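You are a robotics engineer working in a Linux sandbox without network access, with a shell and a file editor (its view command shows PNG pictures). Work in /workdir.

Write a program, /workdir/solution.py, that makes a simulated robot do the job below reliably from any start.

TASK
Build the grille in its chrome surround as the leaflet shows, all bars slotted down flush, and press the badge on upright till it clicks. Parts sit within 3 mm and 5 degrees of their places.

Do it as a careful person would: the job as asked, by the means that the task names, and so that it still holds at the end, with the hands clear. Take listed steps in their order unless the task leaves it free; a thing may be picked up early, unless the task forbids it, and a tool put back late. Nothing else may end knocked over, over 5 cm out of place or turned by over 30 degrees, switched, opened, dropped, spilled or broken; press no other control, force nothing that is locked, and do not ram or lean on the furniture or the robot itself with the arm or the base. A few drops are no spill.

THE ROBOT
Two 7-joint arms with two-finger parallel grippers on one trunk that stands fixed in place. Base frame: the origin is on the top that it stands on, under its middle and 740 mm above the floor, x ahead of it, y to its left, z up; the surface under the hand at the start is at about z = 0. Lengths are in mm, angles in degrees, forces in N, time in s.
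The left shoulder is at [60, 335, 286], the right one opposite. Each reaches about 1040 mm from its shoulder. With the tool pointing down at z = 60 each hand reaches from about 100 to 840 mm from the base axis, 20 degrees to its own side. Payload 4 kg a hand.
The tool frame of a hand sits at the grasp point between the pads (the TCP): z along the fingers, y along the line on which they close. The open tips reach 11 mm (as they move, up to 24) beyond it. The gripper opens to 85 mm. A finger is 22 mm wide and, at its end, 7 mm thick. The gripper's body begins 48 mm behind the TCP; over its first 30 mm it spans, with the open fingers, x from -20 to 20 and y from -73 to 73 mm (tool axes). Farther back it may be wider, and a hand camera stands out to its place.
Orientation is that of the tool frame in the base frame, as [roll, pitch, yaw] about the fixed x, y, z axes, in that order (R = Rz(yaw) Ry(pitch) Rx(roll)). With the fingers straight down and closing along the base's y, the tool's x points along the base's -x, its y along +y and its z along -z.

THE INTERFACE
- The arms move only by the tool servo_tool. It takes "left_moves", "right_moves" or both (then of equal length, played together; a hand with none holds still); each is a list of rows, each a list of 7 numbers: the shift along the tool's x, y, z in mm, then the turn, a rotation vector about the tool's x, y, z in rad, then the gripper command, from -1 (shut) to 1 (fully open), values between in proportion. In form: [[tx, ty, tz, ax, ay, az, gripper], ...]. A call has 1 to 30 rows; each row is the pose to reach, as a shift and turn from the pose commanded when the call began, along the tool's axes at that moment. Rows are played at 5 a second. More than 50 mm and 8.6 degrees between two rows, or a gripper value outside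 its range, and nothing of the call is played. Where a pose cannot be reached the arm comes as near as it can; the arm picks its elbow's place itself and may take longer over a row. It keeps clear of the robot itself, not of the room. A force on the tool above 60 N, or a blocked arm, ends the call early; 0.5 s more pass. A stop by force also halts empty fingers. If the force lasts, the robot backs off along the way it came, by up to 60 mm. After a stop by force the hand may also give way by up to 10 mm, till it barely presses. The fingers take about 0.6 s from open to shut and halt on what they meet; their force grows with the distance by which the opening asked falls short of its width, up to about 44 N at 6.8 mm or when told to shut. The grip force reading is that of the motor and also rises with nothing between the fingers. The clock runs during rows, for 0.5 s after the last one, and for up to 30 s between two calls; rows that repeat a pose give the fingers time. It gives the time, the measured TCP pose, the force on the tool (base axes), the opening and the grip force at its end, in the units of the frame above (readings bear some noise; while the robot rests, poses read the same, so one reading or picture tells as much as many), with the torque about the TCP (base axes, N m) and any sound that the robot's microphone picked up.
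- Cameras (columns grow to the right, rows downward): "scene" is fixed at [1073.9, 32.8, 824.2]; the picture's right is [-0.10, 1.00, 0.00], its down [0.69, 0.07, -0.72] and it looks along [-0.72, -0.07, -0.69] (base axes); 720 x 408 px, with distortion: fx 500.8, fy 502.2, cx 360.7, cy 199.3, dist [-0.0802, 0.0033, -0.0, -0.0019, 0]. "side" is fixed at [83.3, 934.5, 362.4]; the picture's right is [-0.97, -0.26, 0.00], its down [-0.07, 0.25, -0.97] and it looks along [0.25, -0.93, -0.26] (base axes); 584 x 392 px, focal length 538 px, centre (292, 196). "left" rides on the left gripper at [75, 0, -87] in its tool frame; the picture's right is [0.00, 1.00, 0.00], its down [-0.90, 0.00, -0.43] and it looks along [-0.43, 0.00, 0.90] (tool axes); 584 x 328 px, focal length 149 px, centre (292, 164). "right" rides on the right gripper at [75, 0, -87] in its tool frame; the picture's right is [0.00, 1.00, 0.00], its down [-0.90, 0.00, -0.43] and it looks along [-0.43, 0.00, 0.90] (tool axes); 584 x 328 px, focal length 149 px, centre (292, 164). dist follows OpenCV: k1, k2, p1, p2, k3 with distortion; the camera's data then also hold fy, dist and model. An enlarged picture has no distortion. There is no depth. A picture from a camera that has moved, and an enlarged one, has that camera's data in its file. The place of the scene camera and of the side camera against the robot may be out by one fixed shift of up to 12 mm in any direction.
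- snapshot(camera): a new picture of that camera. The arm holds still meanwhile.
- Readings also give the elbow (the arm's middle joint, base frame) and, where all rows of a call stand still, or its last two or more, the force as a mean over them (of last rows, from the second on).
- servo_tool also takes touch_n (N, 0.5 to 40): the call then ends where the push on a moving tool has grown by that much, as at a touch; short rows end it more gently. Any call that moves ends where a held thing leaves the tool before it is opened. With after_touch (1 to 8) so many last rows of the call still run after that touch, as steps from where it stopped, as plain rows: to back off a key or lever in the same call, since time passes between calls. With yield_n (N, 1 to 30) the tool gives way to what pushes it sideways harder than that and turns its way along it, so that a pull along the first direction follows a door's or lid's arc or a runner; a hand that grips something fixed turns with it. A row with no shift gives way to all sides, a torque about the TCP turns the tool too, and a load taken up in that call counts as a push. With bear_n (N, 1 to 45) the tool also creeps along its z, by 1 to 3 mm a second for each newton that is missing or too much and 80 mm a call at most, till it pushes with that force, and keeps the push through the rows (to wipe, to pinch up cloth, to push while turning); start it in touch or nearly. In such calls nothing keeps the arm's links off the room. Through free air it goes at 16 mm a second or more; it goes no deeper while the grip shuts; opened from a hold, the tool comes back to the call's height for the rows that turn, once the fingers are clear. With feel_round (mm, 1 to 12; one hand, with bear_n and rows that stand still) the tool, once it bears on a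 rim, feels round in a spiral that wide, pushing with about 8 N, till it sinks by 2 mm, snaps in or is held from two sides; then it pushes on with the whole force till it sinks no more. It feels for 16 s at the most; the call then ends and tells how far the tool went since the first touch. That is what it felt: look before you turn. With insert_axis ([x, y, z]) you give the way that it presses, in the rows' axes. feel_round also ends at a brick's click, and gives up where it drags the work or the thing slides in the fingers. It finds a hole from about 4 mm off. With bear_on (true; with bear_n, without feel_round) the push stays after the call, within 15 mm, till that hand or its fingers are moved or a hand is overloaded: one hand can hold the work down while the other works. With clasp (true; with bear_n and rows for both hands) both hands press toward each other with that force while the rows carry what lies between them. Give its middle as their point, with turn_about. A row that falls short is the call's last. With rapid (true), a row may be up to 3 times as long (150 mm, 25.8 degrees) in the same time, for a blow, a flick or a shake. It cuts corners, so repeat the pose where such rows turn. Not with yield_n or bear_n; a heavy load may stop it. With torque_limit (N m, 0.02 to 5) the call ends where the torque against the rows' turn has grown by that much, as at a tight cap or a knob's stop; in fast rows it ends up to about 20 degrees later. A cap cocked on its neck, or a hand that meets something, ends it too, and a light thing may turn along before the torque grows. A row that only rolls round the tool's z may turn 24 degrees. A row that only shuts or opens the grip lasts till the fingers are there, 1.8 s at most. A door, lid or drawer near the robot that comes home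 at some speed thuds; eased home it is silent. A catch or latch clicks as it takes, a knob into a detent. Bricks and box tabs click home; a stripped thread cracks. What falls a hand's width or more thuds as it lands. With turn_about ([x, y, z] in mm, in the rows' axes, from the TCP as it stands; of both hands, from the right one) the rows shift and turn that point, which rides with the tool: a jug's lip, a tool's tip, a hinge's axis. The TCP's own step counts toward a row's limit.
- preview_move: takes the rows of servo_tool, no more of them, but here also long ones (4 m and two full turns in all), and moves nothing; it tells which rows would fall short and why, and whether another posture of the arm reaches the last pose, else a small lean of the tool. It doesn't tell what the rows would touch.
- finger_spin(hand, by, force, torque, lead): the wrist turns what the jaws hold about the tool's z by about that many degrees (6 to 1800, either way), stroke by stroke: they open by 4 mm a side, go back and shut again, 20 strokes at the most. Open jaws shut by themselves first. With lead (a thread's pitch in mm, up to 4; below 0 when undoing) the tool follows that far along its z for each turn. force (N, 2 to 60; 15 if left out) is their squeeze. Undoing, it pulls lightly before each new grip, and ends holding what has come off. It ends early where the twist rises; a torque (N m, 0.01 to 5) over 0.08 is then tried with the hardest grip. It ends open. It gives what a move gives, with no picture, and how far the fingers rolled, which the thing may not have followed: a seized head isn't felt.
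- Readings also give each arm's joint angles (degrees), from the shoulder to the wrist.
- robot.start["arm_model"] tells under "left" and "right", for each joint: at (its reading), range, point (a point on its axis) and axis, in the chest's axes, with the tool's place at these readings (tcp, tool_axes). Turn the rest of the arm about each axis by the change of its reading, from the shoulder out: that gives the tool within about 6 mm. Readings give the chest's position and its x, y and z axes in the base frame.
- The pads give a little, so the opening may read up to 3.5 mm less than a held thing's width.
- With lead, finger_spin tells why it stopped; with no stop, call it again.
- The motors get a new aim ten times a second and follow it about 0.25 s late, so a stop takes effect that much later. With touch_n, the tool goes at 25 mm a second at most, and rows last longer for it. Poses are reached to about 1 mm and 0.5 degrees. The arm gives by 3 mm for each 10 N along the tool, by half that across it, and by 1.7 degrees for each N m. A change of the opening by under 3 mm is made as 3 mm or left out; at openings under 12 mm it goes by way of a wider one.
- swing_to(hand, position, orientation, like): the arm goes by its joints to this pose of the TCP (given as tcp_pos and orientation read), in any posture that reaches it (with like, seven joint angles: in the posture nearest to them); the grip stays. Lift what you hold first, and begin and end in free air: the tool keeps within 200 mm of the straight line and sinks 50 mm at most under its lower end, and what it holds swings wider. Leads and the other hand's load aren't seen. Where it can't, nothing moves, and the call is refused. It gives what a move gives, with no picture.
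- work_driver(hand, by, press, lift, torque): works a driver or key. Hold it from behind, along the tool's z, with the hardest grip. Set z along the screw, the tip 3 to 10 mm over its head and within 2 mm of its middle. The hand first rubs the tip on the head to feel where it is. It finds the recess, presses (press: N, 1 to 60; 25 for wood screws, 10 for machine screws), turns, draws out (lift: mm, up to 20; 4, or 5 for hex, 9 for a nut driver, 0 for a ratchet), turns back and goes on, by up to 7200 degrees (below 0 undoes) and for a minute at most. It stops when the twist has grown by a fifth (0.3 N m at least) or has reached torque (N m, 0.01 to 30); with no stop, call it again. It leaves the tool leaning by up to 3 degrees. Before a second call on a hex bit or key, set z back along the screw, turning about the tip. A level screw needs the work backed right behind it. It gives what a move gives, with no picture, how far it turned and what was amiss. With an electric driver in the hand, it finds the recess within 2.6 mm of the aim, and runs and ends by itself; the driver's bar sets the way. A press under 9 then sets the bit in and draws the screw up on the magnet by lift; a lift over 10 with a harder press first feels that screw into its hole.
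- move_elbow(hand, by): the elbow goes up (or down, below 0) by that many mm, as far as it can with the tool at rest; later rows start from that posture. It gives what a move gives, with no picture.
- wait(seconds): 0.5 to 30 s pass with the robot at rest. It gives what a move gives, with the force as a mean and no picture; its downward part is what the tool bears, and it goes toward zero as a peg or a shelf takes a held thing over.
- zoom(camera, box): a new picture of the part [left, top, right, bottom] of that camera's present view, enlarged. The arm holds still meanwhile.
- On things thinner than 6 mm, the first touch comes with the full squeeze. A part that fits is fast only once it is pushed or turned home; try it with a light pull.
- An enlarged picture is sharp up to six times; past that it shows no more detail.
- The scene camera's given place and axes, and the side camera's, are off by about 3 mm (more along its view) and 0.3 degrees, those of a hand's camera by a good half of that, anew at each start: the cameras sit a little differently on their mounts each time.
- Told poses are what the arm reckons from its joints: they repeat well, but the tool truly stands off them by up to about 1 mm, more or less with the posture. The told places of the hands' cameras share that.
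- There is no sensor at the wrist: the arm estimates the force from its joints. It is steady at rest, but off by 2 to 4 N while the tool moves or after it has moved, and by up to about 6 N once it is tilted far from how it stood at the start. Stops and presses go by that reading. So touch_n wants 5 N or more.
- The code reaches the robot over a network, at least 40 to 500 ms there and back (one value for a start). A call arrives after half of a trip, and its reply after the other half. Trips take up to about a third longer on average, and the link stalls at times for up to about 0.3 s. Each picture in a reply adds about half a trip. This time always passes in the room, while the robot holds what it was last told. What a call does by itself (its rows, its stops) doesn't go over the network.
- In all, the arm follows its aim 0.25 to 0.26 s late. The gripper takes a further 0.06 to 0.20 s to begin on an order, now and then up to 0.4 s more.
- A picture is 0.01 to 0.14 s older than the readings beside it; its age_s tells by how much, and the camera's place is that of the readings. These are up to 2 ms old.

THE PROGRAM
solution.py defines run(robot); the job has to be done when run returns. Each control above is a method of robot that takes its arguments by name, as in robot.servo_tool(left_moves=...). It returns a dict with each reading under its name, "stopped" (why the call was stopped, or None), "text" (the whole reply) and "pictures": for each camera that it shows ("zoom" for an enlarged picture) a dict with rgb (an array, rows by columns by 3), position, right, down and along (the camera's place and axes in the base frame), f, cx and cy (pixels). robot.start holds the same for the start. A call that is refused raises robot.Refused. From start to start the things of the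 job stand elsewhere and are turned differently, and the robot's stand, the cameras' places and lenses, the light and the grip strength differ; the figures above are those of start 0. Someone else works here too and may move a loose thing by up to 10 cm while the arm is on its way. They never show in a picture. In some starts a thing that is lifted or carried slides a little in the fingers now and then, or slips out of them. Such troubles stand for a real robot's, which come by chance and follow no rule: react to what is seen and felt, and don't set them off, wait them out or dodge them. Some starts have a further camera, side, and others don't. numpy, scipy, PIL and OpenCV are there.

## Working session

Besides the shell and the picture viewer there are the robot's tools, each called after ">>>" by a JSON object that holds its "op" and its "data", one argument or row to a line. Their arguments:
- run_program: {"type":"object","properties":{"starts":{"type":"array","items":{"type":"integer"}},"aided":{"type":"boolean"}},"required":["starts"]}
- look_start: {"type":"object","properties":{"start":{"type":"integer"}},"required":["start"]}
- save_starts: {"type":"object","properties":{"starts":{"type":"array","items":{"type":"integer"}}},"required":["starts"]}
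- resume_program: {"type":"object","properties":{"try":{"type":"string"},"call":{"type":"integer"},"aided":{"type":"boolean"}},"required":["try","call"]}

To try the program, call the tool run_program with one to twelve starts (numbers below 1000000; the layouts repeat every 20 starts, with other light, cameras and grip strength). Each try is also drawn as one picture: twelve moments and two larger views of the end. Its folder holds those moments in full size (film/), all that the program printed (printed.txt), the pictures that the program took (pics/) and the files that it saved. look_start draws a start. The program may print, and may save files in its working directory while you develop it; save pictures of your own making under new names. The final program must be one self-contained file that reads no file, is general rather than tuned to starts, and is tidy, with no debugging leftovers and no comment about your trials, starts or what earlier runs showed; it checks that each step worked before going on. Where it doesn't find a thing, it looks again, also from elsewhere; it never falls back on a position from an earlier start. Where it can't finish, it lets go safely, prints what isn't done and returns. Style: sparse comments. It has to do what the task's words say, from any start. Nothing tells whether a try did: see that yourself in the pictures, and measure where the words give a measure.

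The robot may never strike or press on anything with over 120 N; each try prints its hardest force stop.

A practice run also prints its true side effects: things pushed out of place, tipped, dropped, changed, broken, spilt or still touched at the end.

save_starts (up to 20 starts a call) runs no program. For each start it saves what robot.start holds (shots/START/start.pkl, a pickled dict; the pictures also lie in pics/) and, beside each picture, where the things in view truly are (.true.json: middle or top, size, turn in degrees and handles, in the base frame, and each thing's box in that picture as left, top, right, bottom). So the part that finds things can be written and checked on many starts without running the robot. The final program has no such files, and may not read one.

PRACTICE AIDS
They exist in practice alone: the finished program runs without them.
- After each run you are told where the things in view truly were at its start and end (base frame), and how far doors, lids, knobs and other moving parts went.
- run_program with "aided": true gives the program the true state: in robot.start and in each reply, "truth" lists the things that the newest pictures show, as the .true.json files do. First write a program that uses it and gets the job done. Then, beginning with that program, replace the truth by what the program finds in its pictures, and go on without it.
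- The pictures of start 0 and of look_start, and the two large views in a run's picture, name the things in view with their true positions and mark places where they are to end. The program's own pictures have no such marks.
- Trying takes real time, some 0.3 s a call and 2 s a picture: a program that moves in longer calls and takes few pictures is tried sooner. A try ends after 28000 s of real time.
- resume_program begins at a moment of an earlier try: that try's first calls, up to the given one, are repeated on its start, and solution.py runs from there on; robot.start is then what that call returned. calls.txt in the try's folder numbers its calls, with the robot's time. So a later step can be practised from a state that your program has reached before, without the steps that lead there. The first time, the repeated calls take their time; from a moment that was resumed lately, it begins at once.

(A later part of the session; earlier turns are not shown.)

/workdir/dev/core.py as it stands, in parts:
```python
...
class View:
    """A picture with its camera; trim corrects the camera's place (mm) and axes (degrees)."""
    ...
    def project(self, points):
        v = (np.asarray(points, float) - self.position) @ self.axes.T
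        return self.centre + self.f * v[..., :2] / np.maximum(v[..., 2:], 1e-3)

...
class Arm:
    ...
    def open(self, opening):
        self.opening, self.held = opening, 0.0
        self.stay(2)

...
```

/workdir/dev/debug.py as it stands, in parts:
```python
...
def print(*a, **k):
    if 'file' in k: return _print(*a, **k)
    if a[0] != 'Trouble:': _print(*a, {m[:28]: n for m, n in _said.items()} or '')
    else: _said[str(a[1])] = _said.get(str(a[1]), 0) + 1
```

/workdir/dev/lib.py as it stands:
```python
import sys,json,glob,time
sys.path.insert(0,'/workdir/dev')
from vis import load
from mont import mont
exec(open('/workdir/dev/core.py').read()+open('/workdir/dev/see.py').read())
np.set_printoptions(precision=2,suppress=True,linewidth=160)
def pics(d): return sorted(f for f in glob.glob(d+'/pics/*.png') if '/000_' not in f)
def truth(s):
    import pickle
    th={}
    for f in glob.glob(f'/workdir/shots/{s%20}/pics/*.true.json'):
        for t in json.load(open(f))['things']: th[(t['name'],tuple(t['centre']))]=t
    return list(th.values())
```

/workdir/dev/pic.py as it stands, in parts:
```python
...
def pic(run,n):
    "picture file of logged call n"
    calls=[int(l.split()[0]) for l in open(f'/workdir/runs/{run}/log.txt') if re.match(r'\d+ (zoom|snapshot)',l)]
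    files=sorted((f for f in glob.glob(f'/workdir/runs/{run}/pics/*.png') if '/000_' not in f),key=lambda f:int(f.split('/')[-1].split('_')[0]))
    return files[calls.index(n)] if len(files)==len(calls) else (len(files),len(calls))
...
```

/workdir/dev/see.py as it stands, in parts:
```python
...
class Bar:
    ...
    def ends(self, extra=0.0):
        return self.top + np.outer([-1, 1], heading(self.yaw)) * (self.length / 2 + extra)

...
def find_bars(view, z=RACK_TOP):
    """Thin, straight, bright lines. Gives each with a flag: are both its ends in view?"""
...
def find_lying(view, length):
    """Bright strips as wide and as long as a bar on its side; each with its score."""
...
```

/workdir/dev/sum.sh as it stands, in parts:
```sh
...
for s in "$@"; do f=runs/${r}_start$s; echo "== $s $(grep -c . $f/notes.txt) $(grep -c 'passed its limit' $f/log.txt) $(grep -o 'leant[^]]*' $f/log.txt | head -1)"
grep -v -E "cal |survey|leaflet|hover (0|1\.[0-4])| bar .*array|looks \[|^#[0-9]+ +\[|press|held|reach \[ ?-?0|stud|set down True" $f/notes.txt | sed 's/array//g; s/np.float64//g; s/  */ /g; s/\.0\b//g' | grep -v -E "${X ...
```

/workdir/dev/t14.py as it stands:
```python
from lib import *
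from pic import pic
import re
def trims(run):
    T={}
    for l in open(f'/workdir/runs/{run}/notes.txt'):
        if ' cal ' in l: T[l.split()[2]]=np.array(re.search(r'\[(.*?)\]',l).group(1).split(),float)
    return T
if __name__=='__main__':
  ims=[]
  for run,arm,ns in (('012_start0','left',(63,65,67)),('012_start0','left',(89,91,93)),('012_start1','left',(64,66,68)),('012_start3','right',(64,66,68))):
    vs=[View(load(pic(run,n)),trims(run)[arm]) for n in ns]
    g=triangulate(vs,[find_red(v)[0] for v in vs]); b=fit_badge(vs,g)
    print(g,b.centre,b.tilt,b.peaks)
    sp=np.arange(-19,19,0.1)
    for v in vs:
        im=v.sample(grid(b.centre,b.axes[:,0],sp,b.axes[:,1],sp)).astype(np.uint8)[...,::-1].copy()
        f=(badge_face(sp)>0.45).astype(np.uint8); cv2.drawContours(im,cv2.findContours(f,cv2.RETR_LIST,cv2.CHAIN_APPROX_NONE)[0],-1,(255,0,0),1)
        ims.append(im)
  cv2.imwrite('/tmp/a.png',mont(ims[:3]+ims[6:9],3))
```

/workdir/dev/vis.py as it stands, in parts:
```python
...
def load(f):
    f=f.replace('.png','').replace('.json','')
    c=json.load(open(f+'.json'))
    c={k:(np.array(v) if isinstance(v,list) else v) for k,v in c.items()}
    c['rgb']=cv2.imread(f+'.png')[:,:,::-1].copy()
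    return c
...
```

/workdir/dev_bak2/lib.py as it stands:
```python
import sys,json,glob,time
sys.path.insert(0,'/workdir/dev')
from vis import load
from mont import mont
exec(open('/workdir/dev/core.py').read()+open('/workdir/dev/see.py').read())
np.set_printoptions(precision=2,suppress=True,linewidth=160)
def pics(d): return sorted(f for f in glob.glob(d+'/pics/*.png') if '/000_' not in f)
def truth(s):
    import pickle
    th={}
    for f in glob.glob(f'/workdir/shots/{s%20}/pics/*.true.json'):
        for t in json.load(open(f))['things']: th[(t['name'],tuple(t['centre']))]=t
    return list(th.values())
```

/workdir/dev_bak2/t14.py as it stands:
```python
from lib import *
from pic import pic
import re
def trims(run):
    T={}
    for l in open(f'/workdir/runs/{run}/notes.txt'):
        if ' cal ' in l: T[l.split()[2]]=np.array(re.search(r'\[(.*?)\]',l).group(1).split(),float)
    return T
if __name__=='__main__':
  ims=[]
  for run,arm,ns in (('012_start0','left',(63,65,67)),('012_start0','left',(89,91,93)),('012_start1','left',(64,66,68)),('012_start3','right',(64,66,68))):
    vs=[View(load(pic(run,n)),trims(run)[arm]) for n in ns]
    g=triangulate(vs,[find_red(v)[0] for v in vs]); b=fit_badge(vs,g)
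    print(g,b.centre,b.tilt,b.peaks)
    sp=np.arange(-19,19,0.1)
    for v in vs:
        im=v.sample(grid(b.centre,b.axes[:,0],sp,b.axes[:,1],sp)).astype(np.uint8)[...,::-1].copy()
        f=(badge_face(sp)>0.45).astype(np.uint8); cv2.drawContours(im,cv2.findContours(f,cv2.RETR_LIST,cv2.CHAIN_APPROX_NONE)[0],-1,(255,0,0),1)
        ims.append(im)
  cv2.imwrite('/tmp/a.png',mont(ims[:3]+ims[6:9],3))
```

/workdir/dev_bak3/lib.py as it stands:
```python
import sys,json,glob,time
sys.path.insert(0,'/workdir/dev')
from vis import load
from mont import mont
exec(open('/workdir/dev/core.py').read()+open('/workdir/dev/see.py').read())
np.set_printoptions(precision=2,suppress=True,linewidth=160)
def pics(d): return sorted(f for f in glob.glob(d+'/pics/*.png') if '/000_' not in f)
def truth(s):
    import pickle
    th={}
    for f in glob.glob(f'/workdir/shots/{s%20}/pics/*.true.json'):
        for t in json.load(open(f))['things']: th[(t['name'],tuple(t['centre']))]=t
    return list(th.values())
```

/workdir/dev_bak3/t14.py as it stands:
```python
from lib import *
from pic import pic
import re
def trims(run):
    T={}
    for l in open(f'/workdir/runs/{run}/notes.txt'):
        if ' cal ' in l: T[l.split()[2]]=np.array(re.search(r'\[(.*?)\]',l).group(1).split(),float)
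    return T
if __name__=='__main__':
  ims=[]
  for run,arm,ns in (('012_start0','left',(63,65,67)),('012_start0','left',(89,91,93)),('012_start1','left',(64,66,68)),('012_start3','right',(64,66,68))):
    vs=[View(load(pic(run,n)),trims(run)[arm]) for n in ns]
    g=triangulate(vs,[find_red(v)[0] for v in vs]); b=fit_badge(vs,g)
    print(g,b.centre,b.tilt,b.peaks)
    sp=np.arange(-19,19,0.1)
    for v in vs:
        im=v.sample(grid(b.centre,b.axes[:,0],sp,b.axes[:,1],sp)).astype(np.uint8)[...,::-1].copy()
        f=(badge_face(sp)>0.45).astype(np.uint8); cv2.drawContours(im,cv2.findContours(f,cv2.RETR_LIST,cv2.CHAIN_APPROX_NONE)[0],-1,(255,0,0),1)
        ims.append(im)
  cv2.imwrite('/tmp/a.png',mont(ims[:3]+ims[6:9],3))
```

>>> {"op": "run_program", "data": {
  "starts": [40,41,43,46,47,48,50,51],
  "aided": true
}}

```text
start 40: the program ran to its end; ended at 1608 s after 816 calls; force stops 0; side effects: none; picture: runs/027_start40/film.png
truly, at the start (base frame, mm): long grille bar middle [461.0, -306.0, 20.0], turned 0.0 degrees; long grille bar middle [461.0, -339.0, 20.0], turned 0.0 degrees; long grille bar middle [461.0, -372.0, 20.0], turned 0.0 degrees; long grille bar middle [461.0, -405.0, 20.0], turned 0.0 degrees; grille cross bar middle [257.0, 369.0, 20.0], turned -20.0 degrees; grille cross bar middle [246.0, 338.0, 20.0], turned -20.0 degrees; grille cross bar middle [234.0, 307.0, 20.0], turned -20.0 degrees; grille cross bar middle [223.0, 276.0, 20.0], turned -20.0 degrees; grille cross bar middle [522.0, 347.0, 20.0], turned 12.0 degrees; grille cross bar middle [528.0, 315.0, 20.0], turned 12.0 degrees; grille cross bar middle [535.0, 282.0, 20.0], turned 12.0 degrees; grille cross bar middle [542.0, 250.0, 20.0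], turned 12.0 degrees; grille badge middle [498.0, 109.0, 11.0], turned -145.0 degrees; slotted block middle [532.0, 299.0, 9.0], turned 12.0 degrees; grille leaflet middle [646.0, -3.0, 133.0], turned -89.0 degrees; drilled block middle [505.0, -170.0, 9.0], turned -90.0 degrees
truly, at the end (base frame, mm): long grille bar middle [281.0, -1.0, 28.0], turned 90.0 degrees; long grille bar middle [317.0, -1.0, 28.0], turned 90.0 degrees; long grille bar middle [389.0, -1.0, 28.0], turned 90.0 degrees; long grille bar middle [353.0, -1.0, 28.0], turned 90.0 degrees; grille cross bar middle [336.0, 65.0, 28.0], turned 0.0 degrees; grille cross bar middle [336.0, 153.0, 28.0], turned 0.0 degrees; grille cross bar middle [335.0, 21.0, 28.0], turned 0.0 degrees; grille cross bar middle [335.0, 109.0, 28.0], turned 0.0 degrees; grille cross bar middle [335.0, -111.0, 28.0], turned 0.0 degrees; grille cross bar middle [335.0, -23.0, 28.0], turned 0.0 degrees; grille cross bar middle [335.0, -155.0, 28.0], turned 0.0 degrees; grille cross bar middle [335.0, -67.0, 28.0], turned 0.0 degrees; grille badge middle [431.0, 0.0, 49.0], turned -91.0 degrees; slotted block middle [461.0, -355.0, 9.0], turned 0.0 degrees; grille leaflet middle [646.0, -3.0, 133.0], turned -89.0 degrees; drilled block middle [505.0, -170.0, 9.0], turned -90.0 degrees
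Done: all bars are down and the badge has clicked on. {'a part slipped out of the fi': 5}

start 41: the program ran to its end; ended at 3408 s after 1641 calls; force stops 0; side effects: none; picture: runs/027_start41/film.png
truly, at the start (base frame, mm): long grille bar middle [307.0, -389.0, 20.0], turned 16.0 degrees; long grille bar middle [316.0, -420.0, 20.0], turned 16.0 degrees; long grille bar middle [324.0, -452.0, 20.0], turned 16.0 degrees; long grille bar middle [333.0, -484.0, 20.0], turned 16.0 degrees; grille cross bar middle [237.0, 349.0, 20.0], turned 7.0 degrees; grille cross bar middle [241.0, 316.0, 20.0], turned 7.0 degrees; grille cross bar middle [245.0, 283.0, 20.0], turned 7.0 degrees; grille cross bar middle [249.0, 250.0, 20.0], turned 7.0 degrees; grille cross bar middle [490.0, 329.0, 20.0], turned -27.0 degrees; grille cross bar middle [475.0, 300.0, 20.0], turned -27.0 degrees; grille cross bar middle [460.0, 271.0, 20.0], turned -27.0 degrees; grille cross bar middle [445.0, 241.0, 20.0], turned -27.0 degrees; grille badge middle [409.0, -3.0, 10.0], turned -107.0 degrees; grille leaflet middle [598.0, -28.0, 133.0], turned -90.0 degrees; drilled block middle [455.0, -220.0, 9.0], turned -90.0 degrees; slotted block middle [320.0, -436.0, 9.0], turned 16.0 degrees
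truly, at the end (base frame, mm): long grille bar middle [231.0, -51.0, 28.0], turned 90.0 degrees; long grille bar middle [267.0, -51.0, 28.0], turned -90.0 degrees; long grille bar middle [339.0, -51.0, 28.0], turned 90.0 degrees; long grille bar middle [303.0, -51.0, 28.0], turned 90.0 degrees; grille cross bar middle [285.0, 15.0, 28.0], turned 0.0 degrees; grille cross bar middle [286.0, 103.0, 28.0], turned 0.0 degrees; grille cross bar middle [285.0, -29.0, 28.0], turned 0.0 degrees; grille cross bar middle [286.0, 59.0, 28.0], turned 0.0 degrees; grille cross bar middle [285.0, -161.0, 28.0], turned 0.0 degrees; grille cross bar middle [285.0, -73.0, 28.0], turned 0.0 degrees; grille cross bar middle [285.0, -205.0, 28.0], turned 0.0 degrees; grille cross bar middle [285.0, -117.0, 28.0], turned 0.0 degrees; grille badge middle [381.0, -50.0, 49.0], turned -90.0 degrees; slotted block middle [320.0, -436.0, 9.0], turned 16.0 degrees; grille leaflet middle [600.0, -29.0, 133.0], turned -91.0 degrees; drilled block middle [455.0, -220.0, 9.0], turned -90.0 degrees
Done: all bars are down and the badge has clicked on. {'a part slipped out of the fi': 5, 'the hands cannot meet': 24, 'a fallen 386 mm bar could no': 3}

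start 43: the program ran to its end; ended at 1244 s after 630 calls; force stops 0; side effects: none; picture: runs/027_start43/film.png
truly, at the start (base frame, mm): long grille bar middle [532.0, -434.0, 20.0], turned 10.0 degrees; long grille bar middle [538.0, -466.0, 20.0], turned 10.0 degrees; long grille bar middle [544.0, -499.0, 20.0], turned 10.0 degrees; long grille bar middle [550.0, -531.0, 20.0], turned 10.0 degrees; grille cross bar middle [223.0, 222.0, 20.0], turned -6.0 degrees; grille cross bar middle [220.0, 189.0, 20.0], turned -6.0 degrees; grille cross bar middle [216.0, 156.0, 20.0], turned -6.0 degrees; grille cross bar middle [213.0, 123.0, 20.0], turned -6.0 degrees; grille cross bar middle [370.0, 289.0, 20.0], turned 0.0 degrees; grille cross bar middle [370.0, 256.0, 20.0], turned 0.0 degrees; grille cross bar middle [369.0, 223.0, 20.0], turned 0.0 degrees; grille cross bar middle [369.0, 190.0, 20.0], turned 0.0 degrees; grille badge middle [463.0, -279.0, 10.0], turned 114.0 degrees; drilled block middle [505.0, -320.0, 9.0], turned -90.0 degrees; grille leaflet middle [647.0, -136.0, 133.0], turned -91.0 degrees; slotted block middle [541.0, -483.0, 9.0], turned 10.0 degrees
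truly, at the end (base frame, mm): long grille bar middle [281.0, -151.0, 28.0], turned 90.0 degrees; long grille bar middle [317.0, -151.0, 28.0], turned 90.0 degrees; long grille bar middle [389.0, -150.0, 28.0], turned 90.0 degrees; long grille bar middle [353.0, -151.0, 28.0], turned -90.0 degrees; grille cross bar middle [335.0, -84.0, 28.0], turned 0.0 degrees; grille cross bar middle [335.0, 4.0, 28.0], turned 0.0 degrees; grille cross bar middle [335.0, -128.0, 28.0], turned 0.0 degrees; grille cross bar middle [335.0, -40.0, 28.0], turned 0.0 degrees; grille cross bar middle [335.0, -260.0, 28.0], turned 0.0 degrees; grille cross bar middle [335.0, -172.0, 28.0], turned 0.0 degrees; grille cross bar middle [335.0, -305.0, 28.0], turned 0.0 degrees; grille cross bar middle [335.0, -216.0, 28.0], turned 0.0 degrees; grille badge middle [431.0, -150.0, 49.0], turned -90.0 degrees; slotted block middle [541.0, -481.0, 9.0], turned 10.0 degrees; grille leaflet middle [647.0, -136.0, 133.0], turned -91.0 degrees; drilled block middle [505.0, -320.0, 9.0], turned -90.0 degrees
Done: all bars are down and the badge has clicked on. {'a part slipped out of the fi': 5}

start 46: the program ran to its end; ended at 1389 s after 701 calls; force stops 0; side effects: none; picture: runs/027_start46/film.png
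truly, at the start (base frame, mm): long grille bar middle [297.0, -389.0, 20.0], turned 12.0 degrees; long grille bar middle [304.0, -422.0, 20.0], turned 12.0 degrees; long grille bar middle [311.0, -454.0, 20.0], turned 12.0 degrees; long grille bar middle [318.0, -486.0, 20.0], turned 12.0 degrees; grille cross bar middle [233.0, 350.0, 20.0], turned 24.0 degrees; grille cross bar middle [247.0, 319.0, 20.0], turned 24.0 degrees; grille cross bar middle [260.0, 289.0, 20.0], turned 24.0 degrees; grille cross bar middle [274.0, 259.0, 20.0], turned 24.0 degrees; grille cross bar middle [459.0, 354.0, 20.0], turned -15.0 degrees; grille cross bar middle [450.0, 322.0, 20.0], turned -15.0 degrees; grille cross bar middle [442.0, 291.0, 20.0], turned -15.0 degrees; grille cross bar middle [434.0, 259.0, 20.0], turned -15.0 degrees; grille badge middle [459.0, -109.0, 10.0], turned 40.0 degrees; drilled block middle [505.0, -220.0, 9.0], turned -90.0 degrees; grille leaflet middle [653.0, -110.0, 133.0], turned -89.0 degrees; slotted block middle [308.0, -438.0, 9.0], turned 12.0 degrees
truly, at the end (base frame, mm): long grille bar middle [281.0, -50.0, 28.0], turned 90.0 degrees; long grille bar middle [317.0, -51.0, 28.0], turned 90.0 degrees; long grille bar middle [389.0, -50.0, 28.0], turned 90.0 degrees; long grille bar middle [353.0, -50.0, 28.0], turned 90.0 degrees; grille cross bar middle [335.0, 16.0, 28.0], turned 0.0 degrees; grille cross bar middle [335.0, 104.0, 28.0], turned 0.0 degrees; grille cross bar middle [335.0, -28.0, 28.0], turned 0.0 degrees; grille cross bar middle [335.0, 60.0, 28.0], turned 0.0 degrees; grille cross bar middle [336.0, -160.0, 28.0], turned 0.0 degrees; grille cross bar middle [335.0, -72.0, 28.0], turned 0.0 degrees;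 grille cross bar middle [335.0, -205.0, 28.0], turned 0.0 degrees; grille cross bar middle [335.0, -116.0, 28.0], turned 0.0 degrees; grille badge middle [431.0, -50.0, 49.0], turned -91.0 degrees; slotted block middle [307.0, -437.0, 9.0], turned 12.0 degrees; grille leaflet middle [653.0, -110.0, 133.0], turned -89.0 degrees; drilled block middle [505.0, -220.0, 9.0], turned -90.0 degrees
Done: all bars are down and the badge has clicked on. {'a part slipped out of the fi': 6}

start 47: the program ran to its end; ended at 12100 s after 5154 calls; force stops 1, the hardest at 76 N; side effects: none; picture: runs/027_start47/film.png
truly, at the start (base frame, mm): long grille bar middle [420.0, -358.0, 20.0], turned 6.0 degrees; long grille bar middle [424.0, -391.0, 20.0], turned 6.0 degrees; long grille bar middle [427.0, -424.0, 20.0], turned 6.0 degrees; long grille bar middle [431.0, -457.0, 20.0], turned 6.0 degrees; grille cross bar middle [275.0, 275.0, 20.0], turned 16.0 degrees; grille cross bar middle [284.0, 243.0, 20.0], turned 16.0 degrees; grille cross bar middle [293.0, 211.0, 20.0], turned 16.0 degrees; grille cross bar middle [302.0, 180.0, 20.0], turned 16.0 degrees; grille cross bar middle [510.0, 302.0, 20.0], turned 24.0 degrees; grille cross bar middle [524.0, 271.0, 20.0], turned 24.0 degrees; grille cross bar middle [538.0, 241.0, 20.0], turned 24.0 degrees; grille cross bar middle [551.0, 211.0, 20.0], turned 24.0 degrees; grille badge middle [510.0, 42.0, 11.0], turned 77.0 degrees; drilled block middle [505.0, -270.0, 9.0], turned -90.0 degrees; slotted block middle [425.0, -407.0, 9.0], turned 6.0 degrees; slotted block middle [531.0, 256.0, 9.0], turned 24.0 degrees
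truly, at the end (base frame, mm): long grille bar middle [281.0, -100.0, 28.0], turned 90.0 degrees; long grille bar middle [317.0, -100.0, 28.0], turned 90.0 degrees; long grille bar middle [389.0, -103.0, 28.0], turned -90.0 degrees; long grille bar middle [353.0, -101.0, 28.0], turned -90.0 degrees; grille cross bar middle [335.0, -35.0, 28.0], turned -2.0 degrees; grille cross bar middle [283.0, 245.0, 20.0], turned 17.0 degrees; grille cross bar middle [335.0, -79.0, 28.0], turned -2.0 degrees; grille cross bar middle [302.0, 181.0, 20.0], turned 17.0 degrees; grille cross bar middle [510.0, 302.0, 20.0], turned 24.0 degrees; grille cross bar middle [335.0, -123.0, 28.0], turned -2.0 degrees; grille cross bar middle [538.0, 241.0, 20.0], turned 24.0 degrees; grille cross bar middle [335.0, -131.0, 40.0], turned -2.0 degrees; grille badge middle [510.0, 42.0, 11.0], turned 77.0 degrees; slotted block middle [425.0, -408.0, 9.0], turned 6.0 degrees; slotted block middle [288.0, 229.0, 9.0], turned 17.0 degrees; grille leaflet middle [657.0, -112.0, 133.0], turned -89.0 degrees
Not done: 7 of 12 bars are in, and the badge is not rightly on. {'a part slipped out of the fi': 4, 'a 149 mm bar was not found': 23, 'the left hand did not get th': 1, 'a 149 mm bar would not go in': 1}

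start 48: the program ran to its end; ended at 1177 s after 560 calls; force stops 0; side effects: none; picture: runs/027_start48/film.png
truly, at the start (base frame, mm): long grille bar middle [469.0, -383.0, 20.0], turned 20.0 degrees; long grille bar middle [480.0, -414.0, 20.0], turned 20.0 degrees; long grille bar middle [491.0, -446.0, 20.0], turned 20.0 degrees; long grille bar middle [502.0, -477.0, 20.0], turned 20.0 degrees; grille cross bar middle [309.0, 268.0, 20.0], turned -10.0 degrees; grille cross bar middle [303.0, 236.0, 20.0], turned -10.0 degrees; grille cross bar middle [298.0, 203.0, 20.0], turned -10.0 degrees; grille cross bar middle [292.0, 171.0, 20.0], turned -10.0 degrees; grille cross bar middle [510.0, 260.0, 20.0], turned -8.0 degrees; grille cross bar middle [506.0, 228.0, 20.0], turned -8.0 degrees; grille cross bar middle [501.0, 195.0, 20.0], turned -8.0 degrees; grille cross bar middle [496.0, 162.0, 20.0], turned -8.0 degrees; grille badge middle [509.0, -176.0, 11.0], turned 82.0 degrees; drilled block middle [505.0, -270.0, 9.0], turned -90.0 degrees; slotted block middle [486.0, -430.0, 9.0], turned 20.0 degrees; grille leaflet middle [655.0, -90.0, 133.0], turned -90.0 degrees
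truly, at the end (base frame, mm): long grille bar middle [281.0, -101.0, 28.0], turned 90.0 degrees; long grille bar middle [317.0, -101.0, 28.0], turned 90.0 degrees; long grille bar middle [389.0, -101.0, 28.0], turned 90.0 degrees; long grille bar middle [353.0, -101.0, 28.0], turned 90.0 degrees; grille cross bar middle [335.0, -35.0, 28.0], turned 0.0 degrees; grille cross bar middle [335.0, 53.0, 28.0], turned 0.0 degrees; grille cross bar middle [335.0, -79.0, 28.0], turned 0.0 degrees; grille cross bar middle [335.0, 9.0, 28.0], turned 0.0 degrees; grille cross bar middle [335.0, -211.0, 28.0], turned 0.0 degrees; grille cross bar middle [335.0, -123.0, 28.0], turned 0.0 degrees; grille cross bar middle [335.0, -255.0, 28.0], turned 0.0 degrees; grille cross bar middle [335.0, -167.0, 28.0], turned 0.0 degrees; grille badge middle [431.0, -100.0, 49.0], turned -90.0 degrees; grille leaflet middle [655.0, -90.0, 133.0], turned -90.0 degrees; slotted block middle [486.0, -430.0, 9.0], turned 20.0 degrees; drilled block middle [505.0, -270.0, 9.0], turned -90.0 degrees
Done: all bars are down and the badge has clicked on. {'a part slipped out of the fi': 5}

start 50: the program ran to its end; ended at 1607 s after 762 calls; force stops 0; side effects: none; picture: runs/027_start50/film.png
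truly, at the start (base frame, mm): long grille bar middle [326.0, -340.0, 20.0], turned 12.0 degrees; long grille bar middle [333.0, -372.0, 20.0], turned 12.0 degrees; long grille bar middle [339.0, -404.0, 20.0], turned 12.0 degrees; long grille bar middle [346.0, -437.0, 20.0], turned 12.0 degrees; grille cross bar middle [220.0, 354.0, 20.0], turned 25.0 degrees; grille cross bar middle [234.0, 324.0, 20.0], turned 25.0 degrees; grille cross bar middle [248.0, 294.0, 20.0], turned 25.0 degrees; grille cross bar middle [262.0, 264.0, 20.0], turned 25.0 degrees; grille cross bar middle [487.0, 339.0, 20.0], turned 11.0 degrees; grille cross bar middle [493.0, 307.0, 20.0], turned 11.0 degrees; grille cross bar middle [500.0, 275.0, 20.0], turned 11.0 degrees; grille cross bar middle [507.0, 242.0, 20.0], turned 11.0 degrees; grille badge middle [525.0, -293.0, 11.0], turned 96.0 degrees; grille leaflet middle [661.0, -102.0, 133.0], turned -91.0 degrees; drilled block middle [505.0, -220.0, 9.0], turned -90.0 degrees; slotted block middle [336.0, -388.0, 9.0], turned 12.0 degrees
truly, at the end (base frame, mm): long grille bar middle [281.0, -51.0, 28.0], turned 90.0 degrees; long grille bar middle [317.0, -51.0, 28.0], turned -90.0 degrees; long grille bar middle [389.0, -51.0, 28.0], turned 90.0 degrees; long grille bar middle [353.0, -51.0, 28.0], turned 90.0 degrees; grille cross bar middle [335.0, 15.0, 28.0], turned 0.0 degrees; grille cross bar middle [336.0, 103.0, 28.0], turned 0.0 degrees; grille cross bar middle [335.0, -29.0, 28.0], turned 0.0 degrees; grille cross bar middle [335.0, 59.0, 28.0], turned 0.0 degrees; grille cross bar middle [336.0, -161.0, 28.0], turned 0.0 degrees; grille cross bar middle [335.0, -73.0, 28.0], turned 0.0 degrees; grille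 cross bar middle [335.0, -205.0, 28.0], turned 0.0 degrees; grille cross bar middle [335.0, -117.0, 28.0], turned 0.0 degrees; grille badge middle [431.0, -50.0, 49.0], turned -91.0 degrees; slotted block middle [336.0, -388.0, 9.0], turned 12.0 degrees; grille leaflet middle [663.0, -102.0, 133.0], turned -91.0 degrees; drilled block middle [505.0, -220.0, 9.0], turned -90.0 degrees
Done: all bars are down and the badge has clicked on. {'a part slipped out of the fi': 5}

start 51: the program ran to its end; ended at 13188 s after 5048 calls; force stops 0; side effects: none; picture: runs/027_start51/film.png
truly, at the start (base frame, mm): long grille bar middle [502.0, -274.0, 20.0], turned 13.0 degrees; long grille bar middle [509.0, -306.0, 20.0], turned 13.0 degrees; long grille bar middle [516.0, -339.0, 20.0], turned 13.0 degrees; long grille bar middle [524.0, -371.0, 20.0], turned 13.0 degrees; grille cross bar middle [236.0, 372.0, 20.0], turned 8.0 degrees; grille cross bar middle [241.0, 339.0, 20.0], turned 8.0 degrees; grille cross bar middle [245.0, 306.0, 20.0], turned 8.0 degrees; grille cross bar middle [249.0, 273.0, 20.0], turned 8.0 degrees; grille cross bar middle [507.0, 397.0, 20.0], turned -17.0 degrees; grille cross bar middle [497.0, 365.0, 20.0], turned -17.0 degrees; grille cross bar middle [488.0, 334.0, 20.0], turned -17.0 degrees; grille cross bar middle [478.0, 302.0, 20.0], turned -17.0 degrees; grille badge middle [458.0, -64.0, 10.0], turned -44.0 degrees; drilled block middle [505.0, -170.0, 9.0], turned -90.0 degrees; grille leaflet middle [659.0, -1.0, 133.0], turned -89.0 degrees; slotted block middle [493.0, 350.0, 9.0], turned -17.0 degrees
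truly, at the end (base frame, mm): long grille bar middle [299.0, 2.0, 18.0], turned 90.0 degrees; long grille bar middle [317.0, 1.0, 28.0], turned 90.0 degrees; long grille bar middle [516.0, -339.0, 20.0], turned 13.0 degrees; long grille bar middle [353.0, 1.0, 28.0], turned 90.0 degrees; grille cross bar middle [236.0, 372.0, 20.0], turned 8.0 degrees; grille cross bar middle [241.0, 339.0, 20.0], turned 8.0 degrees; grille cross bar middle [245.0, 306.0, 20.0], turned 8.0 degrees; grille cross bar middle [249.0, 273.0, 20.0], turned 8.0 degrees; grille cross bar middle [507.0, 397.0, 20.0], turned -17.0 degrees; grille cross bar middle [497.0, 365.0, 20.0], turned -17.0 degrees; grille cross bar middle [488.0, 334.0, 20.0], turned -17.0 degrees; grille cross bar middle [478.0, 302.0, 20.0], turned -17.0 degrees; grille badge middle [458.0, -64.0, 10.0], turned -44.0 degrees; slotted block middle [493.0, 350.0, 9.0], turned -17.0 degrees; drilled block middle [505.0, -170.0, 9.0], turned -90.0 degrees; slotted block middle [243.0, 322.0, 9.0], turned 8.0 degrees
Not done: 2 of 12 bars are in, and the badge is not rightly on. {'a part slipped out of the fi': 1, 'a fallen 286 mm bar could no': 23, 'a 286 mm bar would not go in': 1}
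```

```bash
cd /workdir; n=$(grep -E "passed its limit|above 60|force limit" runs/027_start47/log.txt | head -1 | cut -d' ' -f1); [ -z "$n" ] && n=$(grep -E "stopped" runs/027_start47/log.txt | grep -v -E "changed by|left the tool" | head -1 | cut -d' ' -f1); echo stop at $n; grep -E "^($((n-3))|$((n-2))|$((n-1))|$n) " runs/027_start47/log.txt | sed -E 's/ g[0-9.]+//; s/\[.stopped.*//' | cut -c1-210; F() { grep -E "TROUBLE|stray|odd|meet|set down|drag|DROP|reach|rock|feels|looks| bar " runs/027_start$1/notes.txt | sed 's/array//g; s/np.float64//g; s/  */ /g; s/\.0\b//g' | awk -v a=$2 -v b=$3 '{k=substr($1,2)+0} k>=a && k<=b' | cut -c1-125; }; m=$(grep DROP runs/027_start47/notes.txt | tail -1 | sed 's/^#//; s/ .*//'); F 47 $((m-15)) $((m+70)) | head -12; echo; m=$(grep "cannot meet" runs/027_start41/notes.txt | head -1 | sed 's/^#//; s/ .*//'); F 41 $((m-25)) $m
```

```text
stop at 4524
4521 servo 10616.6 l p[517.6, 35.7, 230.3] o[180.0, 0.0, -0.1] F[0.2, 2.4, -0.1] w0.0 j[35, 35, 5, 71, -3, 74, -30]   
4522 servo 10619.9 l p[253.0, -56.1, 230.5] o[179.8, -19.9, 0.1] F[1.7, 2.4, -0.6] w0.0 j[81, 18, 5, 104, 22, 55, -88]   
4523 servo 10622.7 l p[253.3, -56.3, 68.5] o[179.7, -19.9, 0.3] F[-1.6, 13.5, 47.0] w0.0 j[84, 35, 10, 116, 30, 28, -102]   
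4524 servo 10624.2 l p[252.4, -56.1, 68.9] o[179.8, -19.8, 0.2] F[-1.4, 2.6, 3.0] w0.0 j[84, 35, 10, 116, 29, 28, -102]  stopped in row 3 (left hand): the force on the tool passed its limit at 76 N (the reading
#435 bar (149, 0, -66, 0) left [ 0. 0. 18.] (([550.33, 210.51, 32. ]), 24.21, (149.99))
#445 DROPPED [334.1, -162.4, 85.4] 0
#445 TROUBLE a part slipped out of the fingers
#452 looks False
#456 feels -7.899999999999999
#471 stray True [291.98 179.07 21.36] 16 [0.01 0. 1. ] 0 [([335, -35, 28], 0, 0), ([335, -150, 40], 2, 0)]
#481 stray True [291.92 178.99 21.41] 16 [ 0.01 -0. 1. ] 0 [([335, -35, 28], 0, 0), ([335, -150, 40], 2, 0)]
#493 stray False [ 433.3 -193. 6.08] 89 [ 0.02 -0.84 -0.55] 0 [([335, -35, 28], 0, 0), ([335, -150, 40], 2, 0)]
#502 stray True [388.33 -67.23 29.84] 90 [-0.02 -0. 1. ] 0 [([335, -35, 28], 0, 0), ([335, -150, 40], 2, 0)]
#508 stray False [406.25 -61.33 1.77] -88 [-0.11 -0.99 0. ] 0 [([335, -35, 28], 0, 0), ([335, -150, 40], 2, 0)]

#325 stray False [307.11 196. 2.61] 0 [ 0. -1. -0.] 0.92 [([307, 197, 2], 0, 90), ([333, -484, 20], 16, 0)]
#325 odd hold ('right', ([-148. , -22.5, 0. ]), ([ 1., -0., 0.])) 9.077333188846165
#341 reach [ 0.31 -0.8 1.47]
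#343 TROUBLE the hands cannot meet
```

```bash
cd /workdir/dev; python3 - <<'E'
from t14 import *
run='027_start47'
Zs=[(int(l.split()[0]),l.split()[2]) for l in open(f'/workdir/runs/{run}/log.txt') if ' zoom ' in l]
n,a=[z for z in Zs if z[0]>456][0]
v=View(load(pic(run,n)),trims(run)[a]); print(n,v.position)
im=v.rgb[...,::-1].copy()
for b,w in find_bars(v):
    if abs(b.top[1]+100)<220: print(b.top.round(),round(b.yaw),round(b.length),w,end='; ')
    e=v.project(b.ends()).astype(int); cv2.circle(im,tuple(e[0].tolist()),2,(0,0,255)); cv2.circle(im,tuple(e[1].tolist()),2,(0,255,0))
print([(round(s,2),b.top.round(),round(b.yaw)) for s,b in find_lying(v,149)][:5])
cv2.imwrite('/tmp/a.png',cv2.resize(im,None,fx=1.5,fy=1.5))
E
```

```text
462 [ 388.69 -163.77  416.14]
[352. -99.  32.] -90 402 True; [ 315. -100.   32.] -90 399 True; [ 278. -105.   32.] -90 328 True; [ 389. -101.   32.] -90 330 True; [418. -91.  32.] -89 180 True; [ 405. -213.   32.] 76 51 True; [250. -74.  32.] 87 176 True; [ 261. -207.   32.] -78 80 True; [296.  87.  32.] 55 51 True; [(0.46, array([ 139., -251.,    3.]), 16), (0.43, array([242., -30.,  21.]), 84), (0.42, array([137., -69.,   3.]), -16), (0.39, array([317., 220.,   3.]), 16), (0.37, array([ 429., -144.,   21.]), 84)]
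```

View /tmp/a.png

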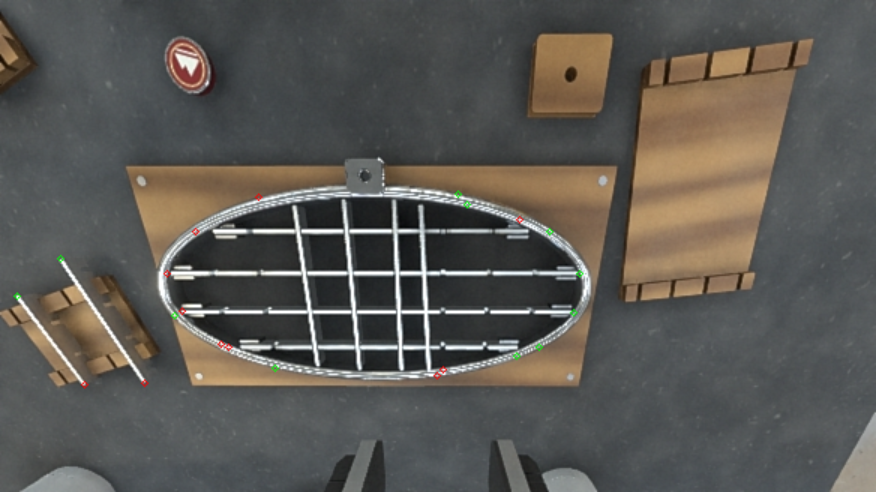

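```bash
cd /workdir; wc -l dev/core.py dev/see.py dev/job.py dev/debug.py dev/e10.py; cat dev/build.sh; cat dev/core.py
```

```text
  264 dev/core.py
  564 dev/see.py
  910 dev/job.py
   44 dev/debug.py
   23 dev/e10.py
 1805 total
cd /workdir; cat dev/core.py dev/see.py dev/job.py $1 dev/debug.py > solution.py; python3 -m pyflakes solution.py 2>/dev/null; python3 -c "import ast;ast.parse(open('solution.py').read())"
from contextlib import suppress
from itertools import product

import cv2
import numpy as np
from scipy import ndimage
from scipy.optimize import least_squares
from scipy.spatial.transform import Rotation

X, Y, Z = np.eye(3)
DOWN = np.diag([-1.0, 1.0, -1.0])

# The hand: camera mount in the tool frame, and lengths along the tool.
MOUNT = np.array([75.3, 0.0, -87.1])
MOUNT_AXES = np.array([[0, 1, 0], [-0.9026, 0, -0.4305], [-0.4305, 0, 0.9026]])
TIP = 24.0
WRIST = 309.5
OPEN = 85.0
UPPER_ARM, FOREARM = 421.0, 314.0
REACH = (256.0, 715.0)
SHORT = "the arm fell short"


class Trouble(Exception):
    pass


class Slipped(Trouble):
    pass


def turn(axis, degrees):
    return Rotation.from_rotvec(np.radians(degrees) * np.asarray(axis, float)).as_matrix()


def heading(degrees):
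    return np.array([np.cos(np.radians(degrees)), np.sin(np.radians(degrees)), 0.0])


def bearing(v):
    return float(np.degrees(np.arctan2(v[1], v[0])))


def wrap(degrees, period=360.0):
    return (degrees + period / 2) % period - period / 2


def unit(v):
    return v / max(np.linalg.norm(v), 1e-9)


def angle_about(axis, a, b):
    return float(np.degrees(np.arctan2(np.cross(a, b) @ axis, a @ b - (a @ axis) * (b @ axis))))


def between(a, b, share=1.0):
    """The shortest turn from one direction to another, or a share of it."""
    hinge = unit(np.cross(a, b))
    return turn(hinge, share * angle_about(hinge, a, b))


def at_height(p, z):
    return np.array([p[0], p[1], z], float)


def attitude(yaw, pitch=0.0):
    """Tool axes: fingers down, the camera on the side opposite to yaw; pitch tips them toward it."""
    return turn(Z, yaw) @ turn(Y, pitch) @ DOWN


def yaw_of(axes):
    return bearing(axes[:, 1]) - 90


class View:
    """A picture with its camera; trim corrects the camera's place (mm) and axes (degrees)."""

    def __init__(self, picture, trim=np.zeros(6)):
        self.picture = picture
        self.rgb = picture["rgb"]
        axes = np.array([picture["right"], picture["down"], picture["along"]], float)
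        self.position = np.asarray(picture["position"], float) + trim[:3] @ axes
        self.axes = Rotation.from_rotvec(np.radians(trim[3:])).as_matrix().T @ axes
        self.f = picture["f"]
        self.centre = np.array([picture["cx"], picture["cy"]])

    def project(self, points):
        v = (np.asarray(points, float) - self.position) @ self.axes.T
        return self.centre + self.f * v[..., :2] / np.maximum(v[..., 2:], 1e-3)

    def ray(self, pixel):
        v = np.append((np.asarray(pixel) - self.centre) / self.f, 1.0) @ self.axes
        return v / np.linalg.norm(v)

    def shows(self, points, margin=1.0):
        uv = self.project(points)
        size = np.array(self.rgb.shape[1::-1])
        return np.all((uv > margin) & (uv < size - margin), axis=-1)

    def sample(self, points):
        uv = (self.project(points) - 0.5).astype(np.float32)
        return cv2.remap(self.rgb.astype(np.float32), uv[..., 0], uv[..., 1], cv2.INTER_LINEAR,
                         borderMode=cv2.BORDER_REPLICATE)


def grid(origin, axis_a, a, axis_b, b):
    """Points of a plane; a runs along the columns, b down the rows."""
    return origin + np.asarray(a)[None, :, None] * axis_a + np.asarray(b)[:, None, None] * axis_b


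class Arm:
    """One arm. Rows count from the commanded pose, so that pose is tracked beside the measured one."""

    def __init__(self, robot, name):
        self.robot, self.name = robot, name
        self.side = 1 if name == "left" else -1
        start = robot.start
        self.shoulder = np.array(start["chest position"]) + start["arm_model"][name]["point"][1]
        self.camera = start["pictures"][name]
        self.trim = np.zeros(6)
        self.opening, self.held, self.heard = OPEN, 0.0, ""
        self.read(start)
        self.aim, self.aim_axes, self.doubt = self.p, self.R, 1.0

    def read(self, reply):
        self.reply = reply
        self.p = np.array(reply[self.name + "_tcp_pos"], float)
        self.R = Rotation.from_euler("xyz", reply[self.name + "_orientation"], degrees=True).as_matrix()
        self.force = np.array(reply[self.name + "_contact_force"], float)
        self.width = reply[self.name + "_grip_width"]
        self.joints = np.array(reply[self.name + "_joint angles"], float)
        self.heard += str(reply.get("heard") or "")

    def posture(self, p, R):
        """The joint angles for a tool pose with the elbow at its highest; None if out of reach."""
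        wrist = np.asarray(p) - WRIST * R[:, 2] - self.shoulder
        d, out = np.linalg.norm(wrist), unit(at_height(wrist, 0))
        if not REACH[0] < d < REACH[1]:
            return None
        rise = np.arcsin(wrist[2] / d)
        upper, lower = (np.arccos((d * d + a * a - b * b) / (2 * d * a))
                        for a, b in ((UPPER_ARM, FOREARM), (FOREARM, UPPER_ARM)))
        forearm = out * np.cos(rise - lower) + Z * np.sin(rise - lower)
        hinge = unit(np.cross(forearm, R[:, 2]))
        return np.array([-self.side * bearing(out), 90 - np.degrees(rise + upper), 0, np.degrees(upper + lower),
                         self.side * angle_about(forearm, np.cross(Z, out), hinge),
                         angle_about(hinge, forearm, R[:, 2]), self.side * angle_about(R[:, 2], -hinge, R[:, 1])])

    def twist(self, p, R):
        """How far the camera is turned from facing away from the shoulder."""
        return wrap(yaw_of(R) - bearing(p - WRIST * R[:, 2] - self.shoulder) - 180)

    def reaches(self, p, R):
        joints = self.posture(p, R)
        return joints is not None and abs(joints[5]) < 108 and abs(joints[6]) < 150 and abs(self.twist(p, R)) < 172

    def course(self, start, goal, shares):
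        """Poses on the straight way between two poses, turning so that the last joint stays in range."""
        (p0, R0), (p1, R1) = start, goal
        twists, wound = [self.twist(p0, R0), self.twist(p1, R1)], -self.side * self.joints[6]
        if abs(twists[0]) > 120 and np.allclose(R0, self.R, atol=0.1):
            twists[0] = wound + wrap(twists[0] - wound)
        if np.allclose(R0, R1, atol=0.1):
            twists[1] = twists[0] + wrap(twists[1] - twists[0])
        yaws = [bearing(p - WRIST * R[:, 2] - self.shoulder) + 180 + twist for (p, R), twist in zip((start, goal), twists)]
        tilt0, tilt1 = turn(Z, -yaws[0]) @ R0, turn(Z, -yaws[1]) @ R1
        lean = Rotation.from_matrix(tilt1 @ tilt0.T).as_rotvec()
        t = np.asarray(shares, float)[:, None]
        turns = Rotation.from_rotvec(np.radians(yaws[0] + t * (yaws[1] - yaws[0])) * Z) * Rotation.from_rotvec(t * lean)
        return p0 + t * (p1 - p0), turns.as_matrix() @ tilt0

    def play(self, places, axes, free=True, **options):
        """Play poses in one call. free: nothing loads the tool at their end."""
        rows = np.column_stack([(places - self.aim) @ self.aim_axes, Rotation.from_matrix(self.aim_axes.T @ axes).as_rotvec(),
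                                np.full(len(places), 2 * self.opening / OPEN - 1)])
        try:
            self.read(self.robot.servo_tool(**{self.name + "_moves": rows.tolist()}, **options))
        except self.robot.Refused as refusal:
            raise Trouble(f"a move was refused ({refusal})")
        stopped, p, R = self.reply["stopped"], places[-1], axes[-1]
        slip = Rotation.from_matrix(self.R @ R.T).as_rotvec()
        if stopped and "row's line" in stopped:
            way = unit(p - self.aim)
            self.aim, self.doubt = self.aim + way * ((self.p - self.aim) @ way), 9.0
        elif stopped or np.linalg.norm(self.p - p) > 15 + 0.6 * np.linalg.norm(self.force) or np.linalg.norm(slip) > 0.1:
            self.aim, self.aim_axes, self.doubt = self.p, self.R, 9.0
            stopped = stopped or SHORT
        else:
            self.doubt += 0.05 + (0.003 * np.linalg.norm(p - self.aim)) ** 2
            gain = self.doubt / (self.doubt + 0.25) if free else 0.0
            self.aim = p + gain * (self.p - p)
            self.aim_axes = Rotation.from_rotvec(0.7 * gain * slip).as_matrix() @ R
            self.doubt *= 1 - gain
        if self.held and self.opening == 0 and (self.width < 0.4 * self.held or "left the tool" in (stopped or "")):
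            self.held = 0.0
            raise Slipped("a part slipped out of the fingers")
        return stopped

    def move(self, p, R=None, step=40.0, **options):
        """Go straight to a pose in rows of at most step. Gives the reason of a stop, if any."""
        ends = (self.aim, self.aim_axes), (np.asarray(p, float), self.aim_axes if R is None else R)
        axes = self.course(*ends, np.linspace(0, 1, 9))[1]
        swing = np.degrees(Rotation.from_matrix(axes[1:] @ axes[:-1].transpose(0, 2, 1)).magnitude().sum())
        n = int(np.ceil(max(np.linalg.norm(p - self.aim) / step, swing / min(7.5, step / 4 + 1), 1)))
        speeds = np.ones(n) if step < 8 else np.r_[0.3, 0.7, np.ones(n - 1), 0.5, 0.15, 0]
        places, axes = self.course(*ends, np.cumsum(speeds) / speeds.sum())
        for part in np.array_split(np.arange(len(places)), int(np.ceil(max(len(places) / 30, swing / 120)))):
            stopped = self.play(places[part], axes[part], **options)
            if stopped:
                return stopped
        return None

    def go(self, p, R=None, step=40.0):
        """Move through free air."""
        stopped = self.move(p, R, step)
        if stopped:
            raise Trouble(f"the {self.name} hand did not get through ({stopped})")

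    def feel(self, p, step=2.0, force=10.0):
        """Go toward a place until the tool touches; did it?"""
        return bool(self.move(p, step=step, touch_n=force, free=False))

    def stay(self, rows, **options):
        return self.play(np.array([self.aim] * rows), np.array([self.aim_axes] * rows), free=False, **options)

    def bear(self, force, **options):
        """Push along the tool on the spot."""
        if not self.stay(12, bear_n=force, **options):
            self.aim = self.p + 0.4 * max(0, -self.force @ self.R[:, 2]) * self.R[:, 2]
        self.doubt = 9.0

    def swing(self, p, R):
        """Go by the joints into the elbow-up posture of a pose, if the robot finds a way."""
        angles = Rotation.from_matrix(R).as_euler("xyz", degrees=True)
        for _ in range(3):
            try:
                self.read(self.robot.swing_to(hand=self.name, position=p.tolist(), orientation=angles.tolist(),
                                              like=self.posture(p, R).tolist()))
                break
            except self.robot.Refused:
                self.read(self.robot.move_elbow(hand=self.name, by=300))
        self.aim, self.aim_axes, self.doubt = self.p, self.R, 1.0

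    def open(self, opening):
        self.opening, self.held = opening, 0.0
        self.stay(2)

    def grasp(self, width):
        """Shut the fingers; is there a thing of this width between them?"""
        self.open(0.0)
        self.held = width if abs(self.width - width) < 1.5 + 0.07 * width else 0.0
        return self.held > 0

    def look(self, points, limit=6.0):
        """An enlarged picture that holds these points, as far as the camera sees them."""
        v = (((np.reshape(points, (-1, 3)) - self.p) @ self.R) - MOUNT) @ MOUNT_AXES.T
        size = np.array(self.camera["rgb"].shape[1::-1], float)
        uv = [self.camera["cx"], self.camera["cy"]] + self.camera["f"] * v[:, :2] / np.maximum(v[:, 2:], 1.0)
        uv = np.clip(uv, 0, size)
        low, high = uv.min(0), uv.max(0)
        half = size / 2 * np.clip(((high - low) / size).max(), 1 / limit, 1)
        middle = np.clip((low + high) / 2, half, size - half)
        box = [float(v) for v in np.r_[middle - half, middle + half]]
        return View(self.robot.zoom(camera=self.name, box=box)["pictures"]["zoom"], self.trim)
```

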